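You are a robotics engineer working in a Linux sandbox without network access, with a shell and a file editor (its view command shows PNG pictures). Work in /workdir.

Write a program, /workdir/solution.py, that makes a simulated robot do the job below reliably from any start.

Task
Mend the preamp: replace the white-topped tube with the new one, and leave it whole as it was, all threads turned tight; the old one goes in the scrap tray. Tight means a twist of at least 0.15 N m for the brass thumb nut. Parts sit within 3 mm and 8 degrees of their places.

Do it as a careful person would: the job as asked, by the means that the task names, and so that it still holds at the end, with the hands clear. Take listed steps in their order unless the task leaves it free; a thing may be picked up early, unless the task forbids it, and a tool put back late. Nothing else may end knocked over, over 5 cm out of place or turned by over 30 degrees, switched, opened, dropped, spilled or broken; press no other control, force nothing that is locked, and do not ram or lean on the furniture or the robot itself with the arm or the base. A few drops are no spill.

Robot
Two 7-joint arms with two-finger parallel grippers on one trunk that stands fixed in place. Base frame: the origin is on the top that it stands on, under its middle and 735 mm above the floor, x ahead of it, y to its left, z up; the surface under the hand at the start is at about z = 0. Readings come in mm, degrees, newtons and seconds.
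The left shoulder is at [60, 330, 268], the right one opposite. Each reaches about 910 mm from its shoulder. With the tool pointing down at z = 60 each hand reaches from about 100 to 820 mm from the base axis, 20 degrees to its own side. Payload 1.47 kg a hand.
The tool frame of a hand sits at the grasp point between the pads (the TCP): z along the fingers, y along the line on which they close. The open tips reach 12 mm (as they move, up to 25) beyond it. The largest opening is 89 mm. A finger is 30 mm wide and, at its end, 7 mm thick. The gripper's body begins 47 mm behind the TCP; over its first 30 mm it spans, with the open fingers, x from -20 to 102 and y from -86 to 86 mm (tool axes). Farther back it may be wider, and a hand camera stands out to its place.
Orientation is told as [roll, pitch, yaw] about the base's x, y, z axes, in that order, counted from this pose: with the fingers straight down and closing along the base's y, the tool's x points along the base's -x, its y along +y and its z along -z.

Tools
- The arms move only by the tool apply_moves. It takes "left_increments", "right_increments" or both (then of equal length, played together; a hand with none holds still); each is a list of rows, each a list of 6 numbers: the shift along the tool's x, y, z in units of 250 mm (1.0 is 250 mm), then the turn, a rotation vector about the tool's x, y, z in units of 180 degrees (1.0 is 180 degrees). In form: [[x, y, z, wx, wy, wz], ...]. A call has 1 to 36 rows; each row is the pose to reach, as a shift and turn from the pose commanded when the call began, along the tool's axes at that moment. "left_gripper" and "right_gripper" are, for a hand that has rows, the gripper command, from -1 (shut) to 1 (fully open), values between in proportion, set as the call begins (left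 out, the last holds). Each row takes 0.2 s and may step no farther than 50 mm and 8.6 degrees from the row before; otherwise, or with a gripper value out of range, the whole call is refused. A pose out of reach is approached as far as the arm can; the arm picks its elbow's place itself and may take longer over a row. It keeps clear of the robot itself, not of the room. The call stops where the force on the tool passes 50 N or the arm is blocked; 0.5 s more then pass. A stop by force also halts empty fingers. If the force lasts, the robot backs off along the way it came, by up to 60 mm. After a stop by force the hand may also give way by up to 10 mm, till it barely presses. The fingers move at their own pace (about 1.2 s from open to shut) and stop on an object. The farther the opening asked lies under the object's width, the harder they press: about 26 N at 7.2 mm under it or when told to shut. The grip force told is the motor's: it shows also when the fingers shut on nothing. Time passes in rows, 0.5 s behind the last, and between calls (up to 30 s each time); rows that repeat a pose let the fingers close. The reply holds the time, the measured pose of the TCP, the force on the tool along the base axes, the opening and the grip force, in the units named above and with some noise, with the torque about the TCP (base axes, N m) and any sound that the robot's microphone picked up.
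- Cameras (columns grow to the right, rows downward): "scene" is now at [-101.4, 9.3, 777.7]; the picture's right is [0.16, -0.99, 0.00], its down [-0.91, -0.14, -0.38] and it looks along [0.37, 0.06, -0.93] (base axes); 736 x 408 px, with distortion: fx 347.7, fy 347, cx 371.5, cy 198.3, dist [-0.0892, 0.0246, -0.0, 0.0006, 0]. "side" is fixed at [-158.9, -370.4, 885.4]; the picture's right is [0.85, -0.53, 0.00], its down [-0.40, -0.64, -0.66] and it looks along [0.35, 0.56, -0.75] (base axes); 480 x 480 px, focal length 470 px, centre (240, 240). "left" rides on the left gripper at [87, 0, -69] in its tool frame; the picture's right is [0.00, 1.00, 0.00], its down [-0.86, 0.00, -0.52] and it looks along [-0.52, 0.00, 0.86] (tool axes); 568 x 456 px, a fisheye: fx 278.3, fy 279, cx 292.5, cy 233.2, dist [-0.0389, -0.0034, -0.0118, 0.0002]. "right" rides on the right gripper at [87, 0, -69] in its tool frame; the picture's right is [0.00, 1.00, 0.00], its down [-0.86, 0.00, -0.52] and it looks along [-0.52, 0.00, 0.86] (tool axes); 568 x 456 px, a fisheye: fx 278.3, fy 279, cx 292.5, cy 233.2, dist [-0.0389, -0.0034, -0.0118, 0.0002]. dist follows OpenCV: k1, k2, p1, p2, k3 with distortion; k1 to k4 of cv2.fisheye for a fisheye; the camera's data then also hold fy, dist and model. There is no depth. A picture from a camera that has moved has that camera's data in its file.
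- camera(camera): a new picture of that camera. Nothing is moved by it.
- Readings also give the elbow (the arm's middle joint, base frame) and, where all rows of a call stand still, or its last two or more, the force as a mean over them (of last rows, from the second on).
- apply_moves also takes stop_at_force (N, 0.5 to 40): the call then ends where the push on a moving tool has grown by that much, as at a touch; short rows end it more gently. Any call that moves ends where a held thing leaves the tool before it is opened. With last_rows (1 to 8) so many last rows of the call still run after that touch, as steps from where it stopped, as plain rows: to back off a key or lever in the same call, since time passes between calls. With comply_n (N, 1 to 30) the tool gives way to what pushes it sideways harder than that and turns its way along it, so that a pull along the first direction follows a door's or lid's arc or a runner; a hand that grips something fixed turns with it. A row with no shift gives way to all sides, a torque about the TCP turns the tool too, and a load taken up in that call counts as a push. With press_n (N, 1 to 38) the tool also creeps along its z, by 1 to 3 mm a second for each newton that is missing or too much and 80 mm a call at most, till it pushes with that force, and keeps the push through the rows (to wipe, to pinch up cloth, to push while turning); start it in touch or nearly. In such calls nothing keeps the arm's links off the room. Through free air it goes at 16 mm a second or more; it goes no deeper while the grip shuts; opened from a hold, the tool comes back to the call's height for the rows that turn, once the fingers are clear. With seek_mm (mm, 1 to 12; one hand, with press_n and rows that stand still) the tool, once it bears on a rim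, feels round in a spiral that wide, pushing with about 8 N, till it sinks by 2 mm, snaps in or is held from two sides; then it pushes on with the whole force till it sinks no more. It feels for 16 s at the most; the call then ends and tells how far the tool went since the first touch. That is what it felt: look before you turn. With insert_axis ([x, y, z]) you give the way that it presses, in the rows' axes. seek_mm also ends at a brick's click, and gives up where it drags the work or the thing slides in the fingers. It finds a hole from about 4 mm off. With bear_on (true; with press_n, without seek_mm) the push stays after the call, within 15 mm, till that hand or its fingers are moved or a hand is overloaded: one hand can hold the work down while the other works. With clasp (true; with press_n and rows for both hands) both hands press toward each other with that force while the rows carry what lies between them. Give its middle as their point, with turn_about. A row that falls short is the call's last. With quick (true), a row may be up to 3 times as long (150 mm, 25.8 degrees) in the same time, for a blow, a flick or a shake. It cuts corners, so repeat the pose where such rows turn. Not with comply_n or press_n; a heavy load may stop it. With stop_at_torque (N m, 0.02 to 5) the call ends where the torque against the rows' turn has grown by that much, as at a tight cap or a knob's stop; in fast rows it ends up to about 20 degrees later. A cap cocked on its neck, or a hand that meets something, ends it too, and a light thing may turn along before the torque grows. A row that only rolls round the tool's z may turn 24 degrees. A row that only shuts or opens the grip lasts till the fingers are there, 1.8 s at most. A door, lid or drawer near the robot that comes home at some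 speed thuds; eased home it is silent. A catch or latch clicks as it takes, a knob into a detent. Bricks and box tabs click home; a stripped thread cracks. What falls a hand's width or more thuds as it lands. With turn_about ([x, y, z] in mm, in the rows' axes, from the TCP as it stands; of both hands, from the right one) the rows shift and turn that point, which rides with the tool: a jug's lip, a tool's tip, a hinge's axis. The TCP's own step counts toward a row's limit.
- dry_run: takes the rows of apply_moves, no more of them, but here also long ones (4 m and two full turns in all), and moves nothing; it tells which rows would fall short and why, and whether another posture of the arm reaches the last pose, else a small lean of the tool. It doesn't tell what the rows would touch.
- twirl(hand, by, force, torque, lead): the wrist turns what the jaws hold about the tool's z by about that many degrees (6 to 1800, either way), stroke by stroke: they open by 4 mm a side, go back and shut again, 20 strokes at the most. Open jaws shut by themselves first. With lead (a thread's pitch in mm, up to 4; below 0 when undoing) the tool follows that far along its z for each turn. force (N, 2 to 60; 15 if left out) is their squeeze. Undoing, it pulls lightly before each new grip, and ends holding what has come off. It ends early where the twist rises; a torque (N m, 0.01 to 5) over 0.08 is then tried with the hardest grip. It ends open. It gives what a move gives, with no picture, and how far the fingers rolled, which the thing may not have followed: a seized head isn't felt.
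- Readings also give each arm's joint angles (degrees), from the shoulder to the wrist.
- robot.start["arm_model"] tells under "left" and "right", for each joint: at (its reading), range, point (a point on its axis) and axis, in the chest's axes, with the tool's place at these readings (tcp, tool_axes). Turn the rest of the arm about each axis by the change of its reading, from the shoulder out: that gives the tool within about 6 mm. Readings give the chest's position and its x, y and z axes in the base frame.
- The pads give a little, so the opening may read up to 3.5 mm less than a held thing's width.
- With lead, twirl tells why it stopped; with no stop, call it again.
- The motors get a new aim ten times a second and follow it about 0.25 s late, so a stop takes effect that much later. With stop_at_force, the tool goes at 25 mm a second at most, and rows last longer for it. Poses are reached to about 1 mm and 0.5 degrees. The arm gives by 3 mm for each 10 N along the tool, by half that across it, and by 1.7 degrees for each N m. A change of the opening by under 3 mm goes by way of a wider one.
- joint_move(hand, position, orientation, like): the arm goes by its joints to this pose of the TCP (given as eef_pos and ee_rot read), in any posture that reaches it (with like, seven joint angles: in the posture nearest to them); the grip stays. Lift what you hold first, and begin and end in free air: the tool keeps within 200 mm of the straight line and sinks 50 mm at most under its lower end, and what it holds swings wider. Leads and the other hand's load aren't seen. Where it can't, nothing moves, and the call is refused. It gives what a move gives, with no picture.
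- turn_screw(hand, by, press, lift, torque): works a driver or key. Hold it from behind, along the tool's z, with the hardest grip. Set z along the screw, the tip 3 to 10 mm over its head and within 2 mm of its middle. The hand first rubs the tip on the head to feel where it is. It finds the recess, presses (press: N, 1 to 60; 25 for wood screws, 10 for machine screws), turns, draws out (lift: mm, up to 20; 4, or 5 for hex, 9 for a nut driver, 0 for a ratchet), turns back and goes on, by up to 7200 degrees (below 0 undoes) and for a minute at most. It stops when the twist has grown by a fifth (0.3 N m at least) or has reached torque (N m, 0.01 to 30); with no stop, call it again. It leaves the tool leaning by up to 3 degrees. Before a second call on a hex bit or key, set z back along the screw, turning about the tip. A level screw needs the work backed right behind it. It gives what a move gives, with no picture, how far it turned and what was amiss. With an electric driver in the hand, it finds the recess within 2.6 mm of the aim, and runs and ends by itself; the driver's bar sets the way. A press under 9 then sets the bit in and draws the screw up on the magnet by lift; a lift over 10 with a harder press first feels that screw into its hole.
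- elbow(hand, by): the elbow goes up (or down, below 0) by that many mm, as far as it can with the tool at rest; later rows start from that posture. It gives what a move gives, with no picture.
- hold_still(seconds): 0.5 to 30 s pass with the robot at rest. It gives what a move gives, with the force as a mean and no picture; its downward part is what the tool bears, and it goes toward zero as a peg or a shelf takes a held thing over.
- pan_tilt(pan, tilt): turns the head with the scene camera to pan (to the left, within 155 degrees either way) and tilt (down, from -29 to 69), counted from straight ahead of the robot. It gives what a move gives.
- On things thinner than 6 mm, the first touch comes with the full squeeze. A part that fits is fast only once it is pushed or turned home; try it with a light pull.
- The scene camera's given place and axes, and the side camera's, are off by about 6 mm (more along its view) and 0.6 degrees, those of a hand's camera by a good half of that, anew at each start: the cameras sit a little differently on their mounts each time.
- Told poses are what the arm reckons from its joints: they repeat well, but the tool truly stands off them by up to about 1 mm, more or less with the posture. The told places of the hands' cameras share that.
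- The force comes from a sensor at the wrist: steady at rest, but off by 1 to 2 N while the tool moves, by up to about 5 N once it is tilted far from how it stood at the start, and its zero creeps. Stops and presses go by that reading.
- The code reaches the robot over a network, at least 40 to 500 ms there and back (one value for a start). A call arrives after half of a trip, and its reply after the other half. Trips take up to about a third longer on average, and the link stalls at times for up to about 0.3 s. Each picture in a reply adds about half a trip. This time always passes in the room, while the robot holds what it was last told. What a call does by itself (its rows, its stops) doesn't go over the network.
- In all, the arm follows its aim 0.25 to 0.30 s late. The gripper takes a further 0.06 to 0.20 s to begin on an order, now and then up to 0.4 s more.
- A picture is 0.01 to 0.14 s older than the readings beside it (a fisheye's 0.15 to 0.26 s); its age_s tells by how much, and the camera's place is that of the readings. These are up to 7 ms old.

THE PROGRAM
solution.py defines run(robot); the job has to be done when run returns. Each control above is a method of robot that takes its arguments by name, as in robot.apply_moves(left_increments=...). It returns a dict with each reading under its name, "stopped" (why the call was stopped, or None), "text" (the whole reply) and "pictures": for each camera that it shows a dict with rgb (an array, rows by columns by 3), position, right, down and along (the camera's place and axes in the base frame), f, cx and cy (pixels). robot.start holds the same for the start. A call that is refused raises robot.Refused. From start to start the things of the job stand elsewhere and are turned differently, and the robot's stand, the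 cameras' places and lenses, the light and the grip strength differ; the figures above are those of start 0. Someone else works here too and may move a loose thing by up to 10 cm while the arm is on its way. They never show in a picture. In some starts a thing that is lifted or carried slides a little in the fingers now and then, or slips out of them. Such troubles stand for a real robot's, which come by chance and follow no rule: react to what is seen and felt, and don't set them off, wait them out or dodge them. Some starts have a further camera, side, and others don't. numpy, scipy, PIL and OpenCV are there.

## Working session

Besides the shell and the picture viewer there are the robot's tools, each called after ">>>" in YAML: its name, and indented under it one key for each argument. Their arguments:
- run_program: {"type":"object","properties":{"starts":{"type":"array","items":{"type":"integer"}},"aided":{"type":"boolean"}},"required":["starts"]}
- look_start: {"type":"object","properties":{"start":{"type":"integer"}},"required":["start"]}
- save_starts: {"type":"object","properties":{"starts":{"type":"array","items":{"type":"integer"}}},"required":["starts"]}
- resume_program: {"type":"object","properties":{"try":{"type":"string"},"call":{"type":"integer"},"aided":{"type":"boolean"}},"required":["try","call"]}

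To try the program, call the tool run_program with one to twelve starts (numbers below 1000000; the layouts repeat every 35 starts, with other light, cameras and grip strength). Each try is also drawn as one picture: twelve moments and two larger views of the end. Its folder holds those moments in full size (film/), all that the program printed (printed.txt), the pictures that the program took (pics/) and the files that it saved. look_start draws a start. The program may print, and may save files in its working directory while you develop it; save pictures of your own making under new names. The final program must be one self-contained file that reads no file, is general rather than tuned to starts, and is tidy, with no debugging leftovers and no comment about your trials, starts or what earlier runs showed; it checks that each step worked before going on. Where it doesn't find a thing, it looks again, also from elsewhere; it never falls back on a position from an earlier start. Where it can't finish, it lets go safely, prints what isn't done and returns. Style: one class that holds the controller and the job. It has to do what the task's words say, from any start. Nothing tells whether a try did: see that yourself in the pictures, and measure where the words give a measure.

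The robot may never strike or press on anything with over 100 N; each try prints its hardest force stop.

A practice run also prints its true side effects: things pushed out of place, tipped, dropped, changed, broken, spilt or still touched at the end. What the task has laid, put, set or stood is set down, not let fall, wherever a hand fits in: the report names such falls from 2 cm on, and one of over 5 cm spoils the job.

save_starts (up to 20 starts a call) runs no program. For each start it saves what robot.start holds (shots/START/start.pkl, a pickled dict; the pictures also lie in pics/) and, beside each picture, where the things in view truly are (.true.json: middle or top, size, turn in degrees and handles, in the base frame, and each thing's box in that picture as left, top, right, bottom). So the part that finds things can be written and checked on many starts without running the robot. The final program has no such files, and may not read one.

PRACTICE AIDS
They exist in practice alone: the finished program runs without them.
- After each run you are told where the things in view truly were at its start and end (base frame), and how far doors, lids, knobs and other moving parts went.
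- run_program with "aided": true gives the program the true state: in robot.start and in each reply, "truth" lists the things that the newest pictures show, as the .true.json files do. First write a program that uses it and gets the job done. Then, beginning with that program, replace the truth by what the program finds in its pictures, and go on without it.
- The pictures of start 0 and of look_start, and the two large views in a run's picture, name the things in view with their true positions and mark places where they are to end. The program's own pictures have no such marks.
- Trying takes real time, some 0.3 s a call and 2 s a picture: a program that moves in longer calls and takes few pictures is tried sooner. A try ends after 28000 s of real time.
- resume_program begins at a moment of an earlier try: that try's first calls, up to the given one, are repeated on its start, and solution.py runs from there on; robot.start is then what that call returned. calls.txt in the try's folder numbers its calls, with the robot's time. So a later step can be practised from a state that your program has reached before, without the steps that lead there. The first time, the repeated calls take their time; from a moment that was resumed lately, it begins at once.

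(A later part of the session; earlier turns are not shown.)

```bash
cd /workdir && cat src/b_see.py
```

```text
# ---------------------------------------------------------------------------------- pictures

def make_view(picture):
    """A picture as three tones (log light, log red over green, log green over blue)."""
    rgb = picture["rgb"].astype(np.float32)
    soft = np.log(cv2.GaussianBlur(rgb, (0, 0), 1.0) + 6)
    light = np.log(cv2.GaussianBlur(rgb, (0, 0), 0.6).mean(2) + 6)
    eye = np.array(picture["position"], float)
    axes = np.array([picture["right"], picture["down"], picture["along"]], float)
    return Record(tones=np.dstack([light, soft[..., 0] - soft[..., 1], soft[..., 1] - soft[..., 2]]),
                  eye=eye, axes=axes, told=(eye, axes), fisheye=picture.get("model") == "fisheye",
                  focal=np.array([picture["f"], picture.get("fy", picture["f"])], np.float32),
                  middle=np.array([picture["cx"], picture["cy"]], np.float32),
                  dist=[float(k) for k in picture.get("dist", [0] * 5)])


def remount(view, mount):
    """Corrects a hand camera's told place by its shift and turn on the mount."""
    view.eye = view.told[0] + view.tool @ mount[:3]
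    view.axes = view.told[1] @ turned(view.tool @ mount[3:], 1).T


def blank_hand(view, hand):
    """Blanks what a hand's camera shows of that hand, and the lens's dark border."""
    blank = np.ones(view.tones.shape[:2], np.uint8)
    cv2.circle(blank, view.middle.astype(int).tolist(), int(view.focal[0] * 1.01), 0, -1)
    fingers, body, _ = hand_shape(hand.opening)
    for part in fingers + body:
        pixels = project(view, hand.position + part @ hand.tool.T)
        cv2.fillConvexPoly(blank, cv2.convexHull(pixels.astype(np.int32)), 1)
    view.tones[cv2.dilate(blank, np.ones((9, 9), np.uint8)) > 0] = np.nan


def project(view, points):
    x, y, z = np.moveaxis(((points - view.eye) @ view.axes.T).astype(np.float32), -1, 0)
    k = view.dist
    if view.fisheye:
        r = np.hypot(x, y) + 1e-6
        angle = np.minimum(np.arctan2(r, z), 1.3)
        q = angle * angle
        scale = angle * (1 + q * (k[0] + q * (k[1] + q * (k[2] + q * k[3])))) / r
    else:
        z = np.maximum(z, 1)
        q = (x * x + y * y) / (z * z)
        scale = (1 + q * (k[0] + q * (k[1] + q * k[4]))) / z
    return np.stack([x * scale, y * scale], -1) * view.focal + view.middle


def sample(view, points):
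    """The tones that the view shows at points; NaN where it doesn't show them."""
    pixels = project(view, points).astype(np.float32)
    flat = pixels.reshape(-1, 2)
    padded = np.pad(flat, ((0, -len(flat) % 512), (0, 0))).reshape(-1, 512, 2)
    tones = cv2.remap(view.tones, padded, None, cv2.INTER_LINEAR, borderValue=(np.nan,) * 3)
    return tones.reshape(-1, 3)[:len(flat)].reshape(pixels.shape[:-1] + (3,))


def lightness(tones):
    return tones[..., 0]


def darkness(tones):
    return -tones[..., 0]


def greyness(tones):
    return -tones[..., 2]


def redness(tones):
    return np.clip((tones[..., 1] - tones[..., 2] - 0.25) / 0.3, 0, 1)


def brassiness(tones):
    """Yellow, or the glare that a nut's face throws back."""
    yellow, glare = (tones[..., 2] - tones[..., 1] - 0.3) / 0.35, (tones[..., 0] - 5.2) / 0.15
    return np.clip(np.maximum(yellow, glare), 0, 1)


def tint(tones):
    """Reddish above zero and greenish below; wood and grey come out alike."""
    return tones[..., 1] - 0.55 * tones[..., 2]


def brownness(view, tones):
    brown = np.clip((tint(tones) - view.cast) / 0.1, -0.5, 1)
    return brown * (tones[..., 1] < 0.6) * (tones[..., 0] < view.level)


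def mean_seen(values, prior):
    """The mean over the last axis of what was seen, drawn toward zero where that is little."""
    return np.nansum(values, -1) / (np.isfinite(values).sum(-1) + prior)


def outline_score(views, places, shape, z, look, gap, solids=(), wall=0):
    """How much more of a look there is just inside a rectangle than outside it, at each place.

    The edges that face the camera count only if a wall's height is given, and then at its foot.
    """
    own, outward = rim(shape, z, max(4 * gap, 6))
    tops = placed(places, own)
    normals, steps = placed(places, own + outward) - tops, []
    for view in views:
        facing = ((view.eye - tops) * normals).sum(-1) > 8
        points = tops - facing[..., None] * UP * wall
        step = look(sample(view, points - gap * normals)) - look(sample(view, points + gap * normals))
        unseen = hidden(solids, view.eye, points) | facing & (wall == 0)
        steps.append(np.where(unseen, np.nan, np.tanh(step / 0.3)))
    return mean_seen(np.concatenate(steps, -1), len(own) / 4)


def cage_score(views, places, gap, top):
    return outline_score(views, places, CAGE, top, darkness, gap, wall=CAGE_HEIGHT)


def hole_score(views, places, top):
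    """How well the stud holes show, bright or dark, in the even top of a cage at each place."""
    holes = placed(places, [[0, STUD_V, top], [0, -STUD_V, top]])[..., None, :]
    ring, terms = heading(np.arange(0, 360, 30.0)), []
    for view in views:
        inner, around = (lightness(sample(view, holes + ring * r)) for r in (2, 4.4))
        level = around.mean(-1, keepdims=True)
        terms.append(np.tanh(np.abs(inner - level) / 0.25) - np.tanh(np.abs(around - level) / 0.25))
    return mean_seen(np.stack(terms, -1).reshape(len(holes), -1), 3)


def preamp_score(views, places, gap, caged, solids):
    body = outline_score(views, places, BODY, CHASSIS, lightness, gap, solids)
    if caged:
        return (body + 2 * cage_score(views, places, gap, CAGE_TOP)) / 3
    return (2 * body + outline_score(views, places, TRANSFORMER, PARTS_TOP, darkness, gap)) / 3


def fit_place(score, place, span):
    """The place within a span of a given one that scores best, and its score."""
    step = 3 if span[0] < 50 else 5
    tries = place + grid(*[np.arange(-(s // step) * step, s + 1, step) for s in span]).reshape(-1, 3)
    values = np.concatenate([score(tries[i:i + 2000], step) for i in range(0, len(tries), 2000)])
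    return climb(lambda places: score(places, 1), tries[values.argmax()], np.array([0.8, 0.8, 0.7]) * step)


def face_score(views, tops, gap, solids=()):
    """How well a nut's top face shows round each of these points."""
    ring, tops = heading(np.arange(0, 360, 15.0)), tops[:, None]
    terms = []
    for view in views:
        blur = max(gap, np.linalg.norm(view.eye - tops[0]) / 180)
        hub, face, edge, beyond = (sample(view, tops + ring * r)
                                   for r in (2.9, 5.5, NUT_RADIUS - blur, NUT_RADIUS + blur))
        step = 0.7 * (brassiness(edge) - brassiness(beyond)) + lightness(edge - beyond)
        term = (np.tanh(step) + 0.5 * np.tanh(2 * lightness(face - hub))
                + 0.5 * (brassiness(face) + brassiness(edge) - 1.5)) / 1.5
        terms.append(np.where(hidden(solids, view.eye, tops), np.nan, term))
    return mean_seen(np.concatenate(terms, -1), 4)


def fit_nut(views, top, span, solids=()):
    """The middle of a nut's top within a span of a given point, and its score."""
    top, _ = climb(lambda tops: face_score(views, tops, 3, solids), top, span, 1, 6)
    return climb(lambda tops: face_score(views, tops, 0.8, solids), top, np.minimum(span, 2.5), 6)


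def nut_score(views, centres, axes, gap, solids=()):
    """How well the outline, the near face and the hole of a nut show in each of these poses."""
    ring, centre, axis = circle(axes, 15), centres[:, None], axes[:, None]
    top, under = (centre + 11.5 * ring + axis * (NUT_HEIGHT / 2 - drop) for drop in (0, NUT_HEIGHT - BOSS))
    terms = []
    for view in views:
        sight = unit(view.eye - centre)
        facing = (sight * axis).sum(-1, keepdims=True)
        outward = unit(np.cross(np.cross(axis, ring), sight) * np.sign(facing))
        edge = np.where((outward * axis).sum(-1, keepdims=True) > 0, top, under)
        inner, outer, body = (brassiness(sample(view, points)) for points in
                              (edge - gap * outward, edge + gap * outward, (edge + centre) / 2))
        rim_, mouth = np.where(facing > 0, top, under), centre + axis * np.sign(facing) * NUT_HEIGHT / 2
        deep, face, beyond = (lightness(sample(view, rim_ + k * gap * outward)) for k in (-1.8, -0.6, 0.8))
        hole = lightness(sample(view, mouth + 5 * ring) - sample(view, mouth + 1.2 * ring))
        end = np.tanh(3 * np.abs(face - beyond)) - np.tanh(3 * np.abs(face - deep)) + 0.6 * np.tanh(2 * hole)
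        term = (inner - outer + 0.5 * (body - 1) + end * (2 * np.abs(facing[..., 0])).clip(0, 1)) / 2
        terms.append(np.where(hidden(solids, view.eye, edge), np.nan, term))
    return mean_seen(np.concatenate(terms, -1), 6)


def tube_evidence(view, centres, axes, gap, solids):
    """Sums and weights for each of a tube's features, for many poses of it."""
    sight = unit(view.eye - centres)
    end_on = (sight * axes).sum(-1)
    side_on = np.sqrt((1 - end_on ** 2).clip(1e-4))
    sight, axis, centre = sight[:, None], axes[:, None], centres[:, None]
    side = unit(np.cross(axis, sight))
    front = np.cross(side, axis)

    def at(along, radius=0.0, angle=0.0):
        along, angle = np.asarray(along)[..., None], np.radians(angle)[..., None]
        outward = side * np.sin(angle) + front * np.cos(angle)
        return centre + axis * (along - TUBE_LENGTH / 2) + radius * outward

    def edge(points, normals, signed=False):
        across = unit(normals) * gap
        along = np.cross(across, sight)
        d, e = (sample(view, points + way) - sample(view, points - way) for way in (across, along))
        size = [np.sqrt((x * x * np.float32([1, 2, 2])).sum(-1)) for x in (d, e)]
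        return np.tanh((lightness(d) if signed else size[0]) / 0.25) - 0.7 * np.tanh(size[1] / 0.25)

    def ripple(points):
        return np.tanh(np.abs(np.diff(lightness(sample(view, points)))) / 0.3)

    flanks, fan, crown = np.repeat([90, -90], 4), np.arange(-75, 76, 25), np.arange(-150, 151, 30)
    outward = np.sign(flanks)[:, None] * side
    bend, round_ = np.radians(fan)[:, None], np.radians(crown)[:, None]
    rising = np.cross(sight, side * np.cos(bend) - front * np.sin(bend))
    ball = np.cross(sight, side) * np.cos(round_) + side * np.sin(round_)
    dome = edge(at(DOME) + GLASS_RADIUS * ball, ball)
    wall = at(np.repeat([16, 24], 3), BASE_RADIUS, np.tile([-40, 0, 40], 2))
    gaudy = np.abs(sample(view, at([30, 40, 50, 60]))[..., 1] - view.cast - 0.1)
    free = ~hidden(solids, view.eye, at([18, 42, 62])).T
    features = [
        (edge(at(np.tile([33, 40, 47, 54], 2), GLASS_RADIUS, flanks), outward), side_on * free[1]),
        (edge(at(np.tile([13, 18, 23, 28], 2), BASE_RADIUS, flanks), outward), side_on * free[0]),
        (np.where((np.abs(crown) < 100) | (end_on[:, None] > 0.6), dome, np.nan), free[2]),
        (edge(at(BASE, 14.2, fan), rising, True), (2 * side_on).clip(0, 1) * free[0]),
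        (edge(at(PINS, BASE_RADIUS, fan), -rising, True), side_on * free[0]),
        (brownness(view, sample(view, wall)), side_on ** 2 * free[0]),
        (ripple(at(62) + 8 * ball), free[2]),
        (ripple(at(5, 10, np.arange(-60, 61, 20))), ((0.6 - end_on) / 0.4).clip(0, 1) * free[0]),
        (-np.clip((gaudy - 0.3) / 0.2, 0, 1), free[1])]
    nearness = (300 / np.linalg.norm(view.eye - centres, axis=-1)).clip(0, 1.5)
    return np.array([[np.nan_to_num(values).mean(-1) * weight * nearness for values, weight in features],
                     [np.isfinite(values).mean(-1) * weight * nearness for values, weight in features]])


def tube_score(views, centres, axes, gap, solids=()):
    """How well a tube shows in each of these poses."""
    total, weight = sum(tube_evidence(view, centres, axes, gap, solids) for view in views)
    return np.array([1, 1, 1, 1, 0.5, 1, 0.5, 0.5, 2]) @ (total / (weight + 0.6)) / 6.5


def fit_tube(views, tube, span, solids=()):
    """The centre of a tube of known axis within a span of the given one, and its score."""
    def score(gap):
        return lambda centres: tube_score(views, centres, np.tile(tube.axis, (len(centres), 1)), gap, solids)

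    centre, _ = climb(score(2), tube.centre, span, 1, 3)
    return climb(score(1), centre, np.minimum(span, 1.5), 4)


def whiteness(views, tube):
    """How bright and even a tube's dome is: high for a white top and low for a mirror one."""
    values = []
    for view in views:
        dome = tube.centre + tube.axis * (DOME + 3 - TUBE_LENGTH / 2)
        spots = grid(*[np.linspace(-6, 6, 7)] * 2).reshape(-1, 2) @ view.axes[:2]
        light = lightness(sample(view, dome + spots))
        values.append(light.mean() - view.level - 2 * light.std())
    return mean_seen(np.array(values), 1e-6)


def mark_bearing(views, tube, solids=()):
    """The way that the red mark on a standing tube's base faces, or None if it doesn't show."""
    angles = np.arange(0, 360, 1.5)
    outward = heading(angles) @ aligning(UP, tube.axis).T
    along = np.array([15, 18, 21, 24])[:, None, None] - TUBE_LENGTH / 2
    wall = tube.centre + tube.axis * along + BASE_RADIUS * outward
    votes = []
    for view in views:
        facing = outward @ unit(np.cross(np.cross(tube.axis, view.eye - tube.centre), tube.axis))
        red = np.nan_to_num(tint(sample(view, wall)) - view.cast) * ~hidden(solids, view.eye, wall)
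        red = red.mean(0) * (facing > 0.25)
        if red.max() > 0.25:
            near = np.abs(wrapped(angles - angles[red.argmax()])) < 25
            share = (red - red.max() / 2).clip(0) * near * facing
            votes.append(unit(share @ heading(angles)) * red.max() * facing[red.argmax()] ** 2)
    return bearing(np.sum(votes, 0)) if votes else None


def caged_preamp(views):
    """The place that looks most like two brass nuts on a dark cage, and how much it does."""
    plane = grid(np.arange(60, 560, 2), np.arange(-300, 600, 2), [CAGE_TOP + NUT_HEIGHT])[:, :, 0]
    radius = np.linalg.norm(grid(np.arange(-22, 23, 2), np.arange(-22, 23, 2)), axis=-1)
    core, ring = (m / m.sum() for m in (radius <= 10, (radius > 16) & (radius <= 22)))
    total = 0
    for view in views:
        tones = sample(view, plane)
        brass = np.nan_to_num(brassiness(tones))
        dark = np.nan_to_num(np.clip((view.level - 0.1 - lightness(tones)) / 0.3, 0, 1))
        spot = cv2.filter2D(brass, -1, core - ring) * cv2.filter2D(dark, -1, ring)
        total = total + np.sqrt(cv2.dilate(spot.clip(0), np.ones((7, 7), np.uint8)))
    total = cv2.GaussianBlur(total, (0, 0), 2)
    pairs = []
    for turn in range(-90, 90, 2):
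        dx, dy, _ = heading(turn + 90.0) * STUD_V / 2
        both = np.minimum(*[cv2.warpAffine(total, np.array([[1, 0, s * dy], [0, 1, s * dx]]),
                                           total.shape[::-1]) for s in (1, -1)])
        pairs.append((np.r_[plane.reshape(-1, 3)[both.argmax(), :2], turn], both.max()))
    return max(pairs, key=lambda pair: pair[1])


def patch(around, reach, spacing, z=0):
    """A square of points round a spot, as far as it lies over the table."""
    low, high = np.maximum(around[:2] - reach, (50, -450)), np.minimum(around[:2] + reach, (520, 750))
    return grid(*[np.arange(a, max(b, a + 1), spacing) for a, b in zip(low, high)], [z])[:, :, 0]


def free_of(solids, points, room):
    return np.min([distance(solid, points) for solid in solids], 0) > room


def spot_tray(views, around, reach):
    plane = patch(around, reach + 60, 3, TRAY_RIM / 2)
    red = mean_seen(np.stack([redness(sample(view, plane)) for view in views], -1), 0.01)
    red = cv2.morphologyEx(np.uint8(red > 0.45), cv2.MORPH_CLOSE, np.ones((5, 5), np.uint8))
    red = cv2.morphologyEx(red, cv2.MORPH_OPEN, np.ones((5, 5), np.uint8))
    count, labels = cv2.connectedComponents(red)
    fits = []
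    for label in range(1, count):
        points = plane[labels == label][:, :2].astype(np.float32)
        middle, size, turn = cv2.minAreaRect(points)
        if 400 < len(points) < 2500:
            fits += [fit_place(lambda places, gap: outline_score(views, places, TRAY, TRAY_RIM, redness, gap + 1),
                               np.r_[middle, turn + quarter], (18, 18, 12)) for quarter in (0, 90)]
    place, score = max(fits, key=lambda fit: fit[1], default=(None, 0))
    if score > 0.3:
        return Record(centre=np.r_[place[:2], TRAY_RIM], score=score, solid=block(place, *TRAY, (0, TRAY_RIM), 10))
    return None


def spot_cage(views, around, reach, turn, floor):
    fits = []
    for ground in (0, MAT, CHASSIS, CHASSIS + 15):  # At the last it hangs on top of its studs.
        top, span = ground + CAGE_HEIGHT, (min(reach, 330),) * 2 + (min(reach / 4, 45),)
        outline = partial(cage_score, views, top=top)
        place, _ = fit_place(outline, np.r_[around[:2], turn], span)
        place, score = climb(lambda places: outline(places, 1.5) + hole_score(views, places, top),
                             place, (6, 12, 2), 4, 6)
        if floor(np.r_[place[:2], 0]) == min(ground, CHASSIS) and score > (0.65 if ground <= MAT else 0.45):
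            fits.append(Record(centre=np.r_[place[:2], top], place=place, score=score,
                               solid=block(place, *CAGE, (ground, top))))
    return max(fits, key=lambda fit: fit.score, default=None)


def spot_nut(views, around, reach, floor, solids):
    """A nut that lies either way up, on its side or leaning."""
    def resting(poses):
        """Centres and axes for rows of x, y, azimuth, tilt and height over the floor."""
        axes = leaning(poses[:, 2], poses[:, 3])
        height = NUT_HEIGHT / 2 * np.abs(axes[:, 2]) + 11.8 * np.hypot(axes[:, 0], axes[:, 1])
        return np.c_[poses[:, :2], floor(poses[:, :3] * [1, 1, 0]) + height + poses[:, 4].clip(0, 7)], axes

    def score(poses, gap):
        centres, axes = resting(poses)
        return nut_score(views, centres, axes, gap, solids) * free_of(solids, centres, 4)

    def refined(start):
        flat = start[3] % 180 == 0
        span = [3, 3, 0, 0, 3 * (start[3] == 0)] if flat else [3, 3, 20, 20, 0]
        best, value = climb(partial(score, gap=1.5), start, span)
        if not flat and abs(best[3] - 90) > 75:
            return refined(np.r_[best[:2], 0, 180 * (best[3] > 90), 0])
        return best, value + 0.03 * flat

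    plane = patch(around, reach, 2.5)
    plane[..., 2] = floor(plane) + 9
    brass = mean_seen(np.stack([brassiness(sample(view, plane)) for view in views], -1), 0.5)
    fits = []
    for seed in peaks((cv2.blur(brass, (7, 7)) - 0.2) * free_of(solids, plane, 6), 5):
        x, y = plane.reshape(-1, 3)[seed, :2, None] + np.arange(-6, 7, 3)
        half = np.arange(0, 180, 30)
        for kind in (([0], [0], [0, 5]), ([0], [180], [0]), (half, [90], [0]), (half + 180, [90], [0]),
                     (2 * half, [30], [0]), (2 * half, [150], [0])):
            poses = grid(x, y, *kind).reshape(-1, 5)
            values = score(poses, 2.5)
            if values.max() > 0.15:
                fits.append(refined(poses[values.argmax()]))
    best, value = max(fits, key=lambda fit: fit[1], default=(None, 0))
    if value < 0.35:
        return None
    (centre,), (axis,) = resting(best[None])
    heights = nut_shape(centre, axis)[:, 2]
    return Record(centre=centre, axis=axis, tilt=best[3], score=value,
                  solid=post(centre, 13, (heights.min(), heights.max())))


def spot_tube(views, around, reach, floor, solids):
    """A tube that stands, leans or lies."""
    def resting(poses):
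        """Centres and axes for rows of x, y, azimuth and tilt."""
        axes = leaning(poses[:, 2], poses[:, 3].clip(0, 130))
        centres, level = poses[:, :3] * [1, 1, 0], np.hypot(axes[:, 0], axes[:, 1])
        heights = [floor(centres + along * axes) - along * axes[:, 2] + radius * level
                   for along, radius in ((-TUBE_LENGTH / 2, 5), (BASE - TUBE_LENGTH / 2, BASE_RADIUS))]
        dome = (DOME - TUBE_LENGTH / 2) * axes
        heights.append(floor(centres + dome) - dome[:, 2] + GLASS_RADIUS)
        return centres + UP * np.max(heights, 0)[:, None], axes

    def score(poses, gap):
        centres, axes = resting(poses)
        return tube_score(views, centres, axes, gap, solids) * free_of(solids, centres, 6)

    def refined(start):
        span = np.array([4, 4, 10, 12]) * [1, 1, start[3] > 0, start[3] > 0]
        best, _ = climb(partial(score, gap=2.2), start, span, 2)
        best, value = climb(partial(score, gap=1.2), best, span * 0.4, 4)
        return refined(best * [1, 1, 0, 0]) if start[3] > 0 and best[3] < 22 else (best, value)

    plane = patch(around, reach, 4)
    spots = plane.reshape(-1, 3)
    standing = np.c_[spots, np.zeros(len(spots))]
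    values = np.concatenate([score(standing[i:i + 4000], 2.5) for i in range(0, len(spots), 4000)])
    seeds = [standing[i] for i in peaks(values.reshape(plane.shape[:2]), 3)]
    bases = plane + UP * (floor(plane) + 18)[..., None]
    brown = [np.where(hidden(solids, view.eye, bases), np.nan, brownness(view, sample(view, bases)))
             for view in views]
    brown = mean_seen(np.stack(brown, -1), 1)
    brown = cv2.GaussianBlur(brown, (0, 0), 1.5) - cv2.blur(brown.clip(0), (17, 17))
    brown *= free_of(solids, bases, 0)
    tilted = grid(*[np.arange(-8, 9, 4)] * 2, np.arange(0, 360, 15), [35, 55, 73, 91]).reshape(-1, 4)
    along = np.c_[leaning(tilted[:, 2], tilted[:, 3])[:, :2], np.zeros((len(tilted), 2))]
    tries = ([standing[i] + tilted + 17 * along for i in peaks(brown, 12)]
             + [seed + tilted - 15 * along for seed in seeds])
    tries = [(poses, score(poses, 3)) for poses in tries]
    seeds += [poses[values.argmax()] for poses, values in sorted(tries, key=lambda t: -t[1].max())[:3]]
    best, value = max(map(refined, seeds), key=lambda fit: fit[1], default=(None, 0))
    if value < 0.22:
        return None
    (centre,), (axis,) = resting(best[None])
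    if abs(best[3] - FLAT_TILT) < 6 and np.ptp(floor(centre + np.outer([-26, 23], axis))) == 0:
        best[3] = FLAT_TILT
        (centre,), (axis,) = resting(best[None])
    tube = Record(centre=centre, axis=axis, tilt=best[3], score=value)
    tube.solid = tube_solid(tube)
    return tube
```

```bash
cd /workdir && sed -n 1,420p src/c_job.py
```

```text
# ---------------------------------------------------------------------------------- the job

class PreampRepair:
    """Drives one arm at a time, keeps track of where things are, and does the job.

    A step that finds something amiss raises RuntimeError. It is then begun again, from a new look.
    """

    def __init__(self, robot):
        self.robot, self.readings = robot, dict(robot.start)
        self.models = {hand: Record(chest=np.array(robot.start["chest position"], float),
                                    **{key: np.array(value, float) for key, value in told.items()})
                       for hand, told in robot.start["arm_model"].items()}
        self.mounts = {hand: np.zeros(6) for hand in HANDS}
        self.hand = self.aim = self.held = None
        self.preamp = self.board = self.socket = None
        # What is on the preamp, with its v; which tube is the old one is settled on sight.
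        self.fitted = {"cage": 0, "old tube": -SOCKET_V, "other tube": SOCKET_V} | NUTS
        self.loose = {}  # the solids of things that lie about
        self.last_seen, self.sounds = {}, set()
        self.first_looks = [self.view(*item) for item in robot.start["pictures"].items()]

    def run(self):
        steps = [("find the preamp and the tray", self.survey),
                 ("stand the new tube ready", self.ready_tube),
                 ("take off the left nut", partial(self.remove_nut, "left nut")),
                 ("take off the right nut", partial(self.remove_nut, "right nut")),
                 ("take off the cage", self.remove_cage),
                 ("lay the nuts ready", self.gather_nuts),
                 ("put the old tube in the tray", self.scrap_tube),
                 ("fit the new tube", self.fit_tube),
                 ("put the cage back", self.fit_cage),
                 ("tighten the right nut", partial(self.fit_nut, "right nut")),
                 ("tighten the left nut", partial(self.fit_nut, "left nut")),
                 ("try both nuts again", self.try_nuts),
                 ("move the hands clear", self.withdraw)]
        for done, (words, step) in enumerate(steps):
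            if not any(self.attempt(words, step) or self.recover() for _ in range(5)):
                self.attempt("move the hands clear", self.withdraw)
                print("Not done:", "; ".join(words for words, _ in steps[done:-1] or steps[-1:]))
                return
        print("The preamp is mended.")

    def attempt(self, words, step):
        try:
            step()
        except (RuntimeError, self.robot.Refused) as trouble:
            print(f"Trying to {words}: {trouble}")
            return False
        return True

    def recover(self):
        """Leaves the hand empty and in free air."""
        for _ in range(3):
            if self.held:
                self.attempt(f"set the {self.held.name} down", self.set_aside)
            if self.hand and not self.held:
                self.attempt("let go", self.release)
            if not self.hand or self.attempt("draw back", self.withdraw) and not self.held:
                return

    # ------------------------------------------------------------------------------ moving

    def call(self, control, **arguments):
        reply = getattr(self.robot, control)(**arguments)
        self.readings.update(reply)
        self.sounds.update(re.findall(r"\w+", reply.get("heard") or ""))
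        return reply

    def reading(self, name, hand=None):
        return np.array(self.readings[f"{hand or self.hand}_{name}"], float)

    def measured(self, hand=None):
        turn = Rotation.from_euler("xyz", self.reading("ee_rot", hand), degrees=True).as_matrix()
        return pose(self.reading("eef_pos", hand), turn @ downward(0),
                    float(self.reading("grip_width", hand)))

    def increments(self, rows):
        return {f"{self.hand}_increments": (np.array(rows) / ROW_UNITS).tolist()}

    def rows_to(self, path):
        """Rows of mm and degrees through these poses; the turn may grow beyond half a circle."""
        rows = [np.zeros(6)]
        for goal in path:
            turn = turn_between(self.aim.tool, goal.tool)
            turn = min(turn, turn - 360 * unit(turn), key=lambda way: np.linalg.norm(way - rows[-1][3:]))
            rows.append(np.r_[(goal.position - self.aim.position) @ self.aim.tool, turn])
        return rows[1:]

    def play(self, rows, **options):
        """Plays rows of mm and degrees, and tells whether something stopped them."""
        reply = self.call("apply_moves", **self.increments(rows), **options)
        if reply["stopped"] or "press_n" in options:
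            self.aim = self.measured()
        else:
            self.aim = pose(self.aim.position + self.aim.tool @ rows[-1][:3],
                            self.aim.tool @ turned(rows[-1][3:], 1))
        if self.held and self.reading("grip_width") < self.held.width - 5:
            name, self.held = self.held.name, None
            self.last_seen[name] = np.r_[self.aim.position[:2], self.floor(self.aim.position) + 15]
            self.grip(15)
            raise RuntimeError(f"the {name} slipped out")
        return bool(reply["stopped"])

    def follow(self, *path, pace=45, **options):
        """Goes through poses in straight steps, and tells whether something stopped the hand."""
        steps = []
        for a, b in zip((self.aim,) + path, path):
            count = int(max(np.linalg.norm(b.position - a.position) / pace,
                            np.linalg.norm(turn_between(a.tool, b.tool)) / 7.5)) + 1
            steps += [between(a, b, (i + 1) / count) for i in range(count)]
        return any(self.play(self.rows_to(steps[i:i + 22]), **options) for i in range(0, len(steps), 22))

    def move(self, *path, **options):
        """A move through free air, which has to arrive."""
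        for way in (path, path[-1:]):
            if self.follow(*way, way[-1], **options):
                raise RuntimeError(f"the hand was stopped ({self.readings['stopped']})")
            now = self.measured()
            if (np.linalg.norm(now.position - self.aim.position) < 3
                    and np.linalg.norm(turn_between(now.tool, self.aim.tool)) < 2):
                self.aim = between(self.aim, now, 0.5)
                return
            self.aim = now
        raise RuntimeError("the arm fell short")

    def grip(self, opening):
        self.play(np.zeros((1, 6)), **{f"{self.hand}_gripper": 2 * opening / WIDE_OPEN - 1})

    def shut_on(self, name):
        self.grip(0)
        least, most = WIDTHS[name.split()[-1]]
        if not least < self.reading("grip_width") < most:
            raise RuntimeError(f"the fingers missed the {name}")

    def twist(self, angle, lead=0, pace=23, **options):
        """Rolls the hand, clockwise from above, and sinks it by lead for each full turn."""
        shares = np.linspace(0, 1, int(abs(angle) / pace) + 2)[1:, None]
        return self.play(shares * [0, 0, lead * angle / 360, 0, 0, angle], **options)

    def swing_to(self, hand, angles):
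        goal = arm_at(self.models[hand], angles)
        turn = Rotation.from_matrix(goal.tool @ downward(0)).as_euler("xyz", degrees=True)
        self.call("joint_move", hand=hand, position=goal.position.tolist(), orientation=turn.tolist(),
                  like=list(angles))
        if np.linalg.norm(self.measured(hand).position - goal.position) > 30:
            raise RuntimeError(f"the {hand} arm didn't get out of the way")

    def use(self, hand):
        """Makes this hand the working one, with the other one parked."""
        if hand != self.hand:
            if self.hand:
                self.withdraw()
            self.hand, other = None, HANDS[1 - HANDS.index(hand)]
            self.swing_to(other, PARKED[other])
            self.swing_to(hand, READY[hand])
            self.hand, self.aim = hand, self.measured(hand)

    def withdraw(self):
        """Takes the working arm back to its ready posture, high over the things."""
        if not self.go_over([arm_at(self.models[self.hand], READY[self.hand])], 0):
            self.follow(raised(self.aim, max(330 - self.aim.position[2], 0)))
        self.swing_to(self.hand, READY[self.hand])
        self.aim = self.measured()

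    def solids(self, *without, back=140):
        """What stands on the table, as boxes with rounded corners."""
        preamp, board = self.preamp, self.board
        things = {name: post(self.on_preamp(v, 0), 3, (CHASSIS, STUD_TOP))
                  for name, v in (("left stud", STUD_V), ("right stud", -STUD_V))} | self.loose
        # Leaflet and shirts may begin right behind the mat, but not where a part is seen to lie.
        back = max([back] + [(self.last_seen[name] - np.r_[board[:2], 0]) @ heading(board[2]) + 45
                            for name in self.last_seen if name != "tray"])
        for name, v in self.fitted.items():
            point = self.on_preamp(v, 0)
            things[name] = (block(preamp, *CAGE, (CHASSIS, CAGE_TOP)) if name == "cage" else
                            post(point, 13, (CAGE_TOP, CAGE_TOP + NUT_HEIGHT)) if "nut" in name else
                            post(point, 15, (CHASSIS, CHASSIS + TUBE_LENGTH)))
        return ([solid for name, solid in things.items() if name not in without]
                + [block(preamp, *BODY, (MAT, CHASSIS)), block(preamp, *KNOBS, (MAT, 34)),
                   block(preamp, *TRANSFORMER, (CHASSIS, PARTS_TOP))]
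                + [post(can, 12, (CHASSIS, PARTS_TOP)) for can in placed(preamp, CAPACITORS)]
                + [post(self.on_preamp(v, 0), 4, (CHASSIS, CAGE_TOP - 2)) for v in (STUD_V, -STUD_V)]
                + [post(ring, 20, (MAT, 24)) for ring in placed(board, RING_STANDS)]
                + [block(board, (back + 40 * k, 500), (-550, 550) if k < 2 else (-330, 260), (0, 55 + 55 * k))
                   for k in range(5)]
                + [post(model.point[0], 63, (0, 330)) for model in self.models.values()]
                + [block((0, 0, 0), (-55, 75), (-45, 45), (0, 130), 30), post((-25, 0), 40, (0, 700))])

    def on_preamp(self, v, z):
        return placed(self.preamp, [[0, v, z]])[0]

    def workable(self, goals, without=(), height=HOVER, load=None, hand=None):
        """Those poses that the hand can sink to from a height, the cheapest and roomiest first."""
        solids, model = self.solids(*without), self.models[hand or self.hand]
        mat = block(self.board, *BOARD, (0, MAT))
        queue = sorted((goal.cost, k, False, goal) for k, goal in enumerate(goals))
        while queue:
            cost, k, has_room, goal = heappop(queue)
            if has_room:
                arms = (posture(model, raised(goal, lift)) for lift in {0, height})
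                if all(arm.fits and arm_room(arm, solids) > 0 for arm in arms):
                    yield pose(goal.position, goal.tool, goal.opening, cost)
                continue
            room = 12 if hand_room(goal, [mat]) > 0 else 0
            for lift in sorted({0, height / 2, height}):
                if room > 0:
                    room = min(room, hand_room(raised(goal, lift), solids, load))
            if room > 0:
                heappush(queue, (cost + 12 - room, k, True, goal))

    def route(self, goal):
        """A clear way to a pose, over the things if need be; None if there is none."""
        model, solids, load = self.models[self.hand], self.solids(), self.held and self.held.points
        opening = max(float(self.reading("grip_width")), 0 if self.held else goal.opening)

        def room(at):
            return min(hand_room(pose(at.position, at.tool, opening), solids, load), arm_room(at, solids))

        best, best_room = None, 2
        for height in (0, 140, 180, 220, 260, 300):
            ends = [raised(end, max(height - end.position[2], 0)) for end in (self.aim, goal)]
            a, b = (posture(model, end) for end in ends)
            count = int(max(np.abs(b.angles - a.angles).max() / 7,
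                            np.linalg.norm(b.position - a.position) / 35))
            path = [arm_at(model, angles) for angles in np.linspace(a.angles, b.angles, count + 2)]
            way = path[:height > 0] + path[1:-1] + ends[1:] + [goal][:height > 0]
            least = min(map(room, path)) if b.fits else 0
            if least > np.clip(min(room(a), room(b)) - 1, 0, 15):
                return way
            if least > best_room:
                best, best_room = way, least
        return best

    def go_over(self, goals, height=HOVER):
        """Takes the hand to a height over the first of these poses that it can get to, if any."""
        if abs(self.reading("joint angles")[2]) > 45:
            self.call("elbow", hand=self.hand, by=200)
        for goal in islice(goals, 10):
            path = self.route(raised(goal, height))
            if path:
                sketch = path[:-2:len(path) // 30 + 1] + path[-2:] + [goal]
                verdict = self.robot.dry_run(**self.increments(self.rows_to(sketch)))["text"]
                if "fall short" not in verdict:
                    if not self.held and abs(self.reading("grip_width") - goal.opening) > 3:
                        self.grip(goal.opening)
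                    self.move(*path)
                    return goal
        return None

    def approach(self, goals, height=HOVER):
        """Like go_over, but by way of the ready posture if need be, and it has to arrive."""
        goals, again = tee(goals)
        if goal := self.go_over(goals, height) or self.withdraw() or self.go_over(again, height):
            return goal
        raise RuntimeError("there is no clear way for the arm")

    def touch_down(self, goal, beyond=12):
        """Lowers the hand till it meets something, and tells how far over the goal that is."""
        if not self.follow(raised(goal, 7), pace=5, stop_at_force=5):
            self.follow(raised(goal, -beyond), pace=2, stop_at_force=4)
        return self.measured().position[2] - goal.position[2]

    def feel_into(self, goal, force, rim):
        """Lowers what the hand holds onto its seat, and tells how far it stays over it.

        Where it comes to stand on a rim, higher than that, the hand feels for the way in.
        """
        height = self.touch_down(goal, 3)
        if height < 30:
            if not self.play(np.zeros((10, 6)), press_n=force, **({"seek_mm": 4} if height > rim else {})):
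                self.play(np.zeros((10, 6)), press_n=1.5)
        return self.measured().position[2] - goal.position[2]

    def comes_loose(self, force):
        """Tries what the fingers hold with a light pull."""
        start = self.aim
        if not self.follow(raised(start, 6), pace=1, stop_at_force=force):
            return True
        self.follow(start)
        return False

    def sink_to(self, goal):
        self.follow(goal, pace=5, stop_at_force=8)
        if self.measured().position[2] > goal.position[2] + 3:
            raise RuntimeError("the open fingers met something")

    def lift(self, load):
        """Lifts the thing that the fingers have shut on."""
        self.held, load.width, start = load, float(self.reading("grip_width")), self.aim
        self.loose.pop(load.name, None)
        self.fitted.pop(load.name, None)
        self.move(raised(start, 16), pace=4)
        self.move(raised(start, HOVER), pace=20)

    def release(self):
        opening = float(self.reading("grip_width"))
        if self.held or self.reading("grasp_force") > 5 and opening > 5:
            self.held = None
            self.grip(min(max(opening, 15) + 12, WIDE_OPEN))
        self.move(raised(self.aim, np.clip(260 - self.aim.position[2], 0, HOVER)), pace=20)

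    # ------------------------------------------------------------------------------ seeing

    def view(self, camera, picture):
        view = make_view(picture)
        if camera in HANDS:
            hand = self.measured(camera)
            view.tool = hand.tool
            remount(view, self.mounts[camera])
            blank_hand(view, hand)
        coarse = view.tones[::4, ::4]
        view.cast, view.level = np.nanmedian(tint(coarse)), np.nanpercentile(lightness(coarse), 60)
        return view

    def look(self, camera=None):
        camera = camera or self.hand
        if camera in HANDS:
            self.play(np.zeros((1, 6)))  # A picture is a little older than the readings.
        return self.view(camera, self.robot.camera(camera=camera)["pictures"][camera])

    def inspect(self, point, apart=90, stances=CLOSE_UP, without=()):
        """Pictures of a point from several sides, at least so many degrees apart."""
        solids, goals = self.solids(*without), []
        for cost, (back, height) in enumerate(stances):
            for side in range(0, 360, 15):
                goal = pose(point + heading(side) * back + UP * height, downward(side - 180), cost=4 * cost)
                if (np.linalg.norm((goal.position - self.models[self.hand].point[0])[:2]) > 200
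                        and not hidden(solids, goal.position + goal.tool @ HAND_CAMERA, point)):
                    goals.append(goal)
        for gap in (apart, apart / 2):
            left, chosen = goals, []
            while goal := next(self.workable(left, height=0), None):
                chosen.append(goal)
                left = [other for other in left if np.linalg.norm(turn_between(goal.tool, other.tool)) > gap - 1]
            if len(chosen) > 1:
                break
        chosen.sort(key=lambda goal: posture(self.models[self.hand], goal).angles[6],
                    reverse=bool(self.reading("joint angles")[6] > 0))
        return [self.look() for goal in chosen if self.go_over([goal], 0)]

    def overview(self, apart=90):
        if views := self.inspect(self.on_preamp(0, STUD_TOP + 3), apart, FROM_ABOVE):
            return views
        raise RuntimeError("there is no place to look from")

    def calibrate(self, views):
        """Finds the preamp's place and the camera's seat on the hand that fit all views of the nuts."""
        tops, sightings = [[0, v, CAGE_TOP + NUT_HEIGHT] for v in (-STUD_V, STUD_V)], []
        for view in views:
            for k, guess in enumerate(placed(self.preamp, tops)):
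                top, score = fit_nut([view], guess, (15, 15, 0))
                if score > 0.35:
                    sightings.append((view, k, project(view, top)))
        if min(sum(k == nut for _, k, _ in sightings) for nut in (0, 1)) < 2:
            self.first_looks += views
            raise RuntimeError("the nuts don't show")

        def misfit(x):
            for view in views:
                remount(view, x[:6])
            nuts = placed(x[6:], tops)
            return np.concatenate([(project(view, nuts[k]) - pixel) / 0.7 for view, k, pixel in sightings]
                                  + [x[:3] / 3, x[3:6] / 0.3])

        def slopes(x):
            return np.stack([(misfit(x + step) - misfit(x - step)) / 0.1 for step in np.eye(9) * 0.05], 1)

        best = least_squares(misfit, np.r_[self.mounts[self.hand], self.preamp], slopes, loss="soft_l1").x
        if np.median(np.abs(misfit(best))) > 2:
            raise RuntimeError("the views of the nuts don't agree")
        self.mounts[self.hand], self.preamp = best[:6], best[6:]

    def check_preamp(self, views):
        """Follows the preamp, should it have been pushed."""
        solids = [solid for solid in self.solids() if solid.top > CHASSIS + 1]
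        caged = "cage" in self.fitted

        def score(places, gap):
            return preamp_score(views, places, gap, caged, solids)

        place, value = fit_place(score, self.preamp, (8, 8, 3))
        if value < 0.25:
            place, value = fit_place(score, self.preamp, (110, 110, 30))
        if value < 0.25:
            raise RuntimeError("the preamp doesn't show")
        self.preamp = place

    def floor(self, points):
        """The height of what a loose thing would rest on at these points."""
        floors = [block(self.board, *BOARD, (0, MAT)), block(self.preamp, *BODY, (0, CHASSIS)),
                  block(self.preamp, *TRANSFORMER, (0, PARTS_TOP))]
        if "cage" in self.fitted:
            floors.append(block(self.preamp, *CAGE, (0, CAGE_TOP)))
        heights = [solid.top * (beside(solid, points) < 0) for solid in floors]
        for name, solid in self.loose.items():
            if name in ("cage", "tray"):
                heights.append((solid.top if name == "cage" else TRAY_FLOOR) * (beside(solid, points) < 0))
        return np.max(heights, 0)

    def spot(self, name, views, around, reach):
        """The named loose thing, if the views show it within reach of a point; else None."""
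        self.loose.pop(name, None)
        solids = self.solids(name, "tray", "left stud", "right stud", back=190)
        if not views:
            found = None
        elif name == "tray":
            found = spot_tray(views, around, reach)
        elif name == "cage":
            found = spot_cage(views, around, reach, self.preamp[2], self.floor)
        elif "nut" in name:
            found = spot_nut(views, around, reach, self.floor, solids)
        else:
            found = spot_tube(views, around, reach, self.floor, solids)
        if found:
            self.loose[name], self.last_seen[name] = found.solid, found.centre
        return found

    def find(self, name, apart=120):
        """Looks at a loose thing from near by: where it was last, else wherever it shows from above."""
```

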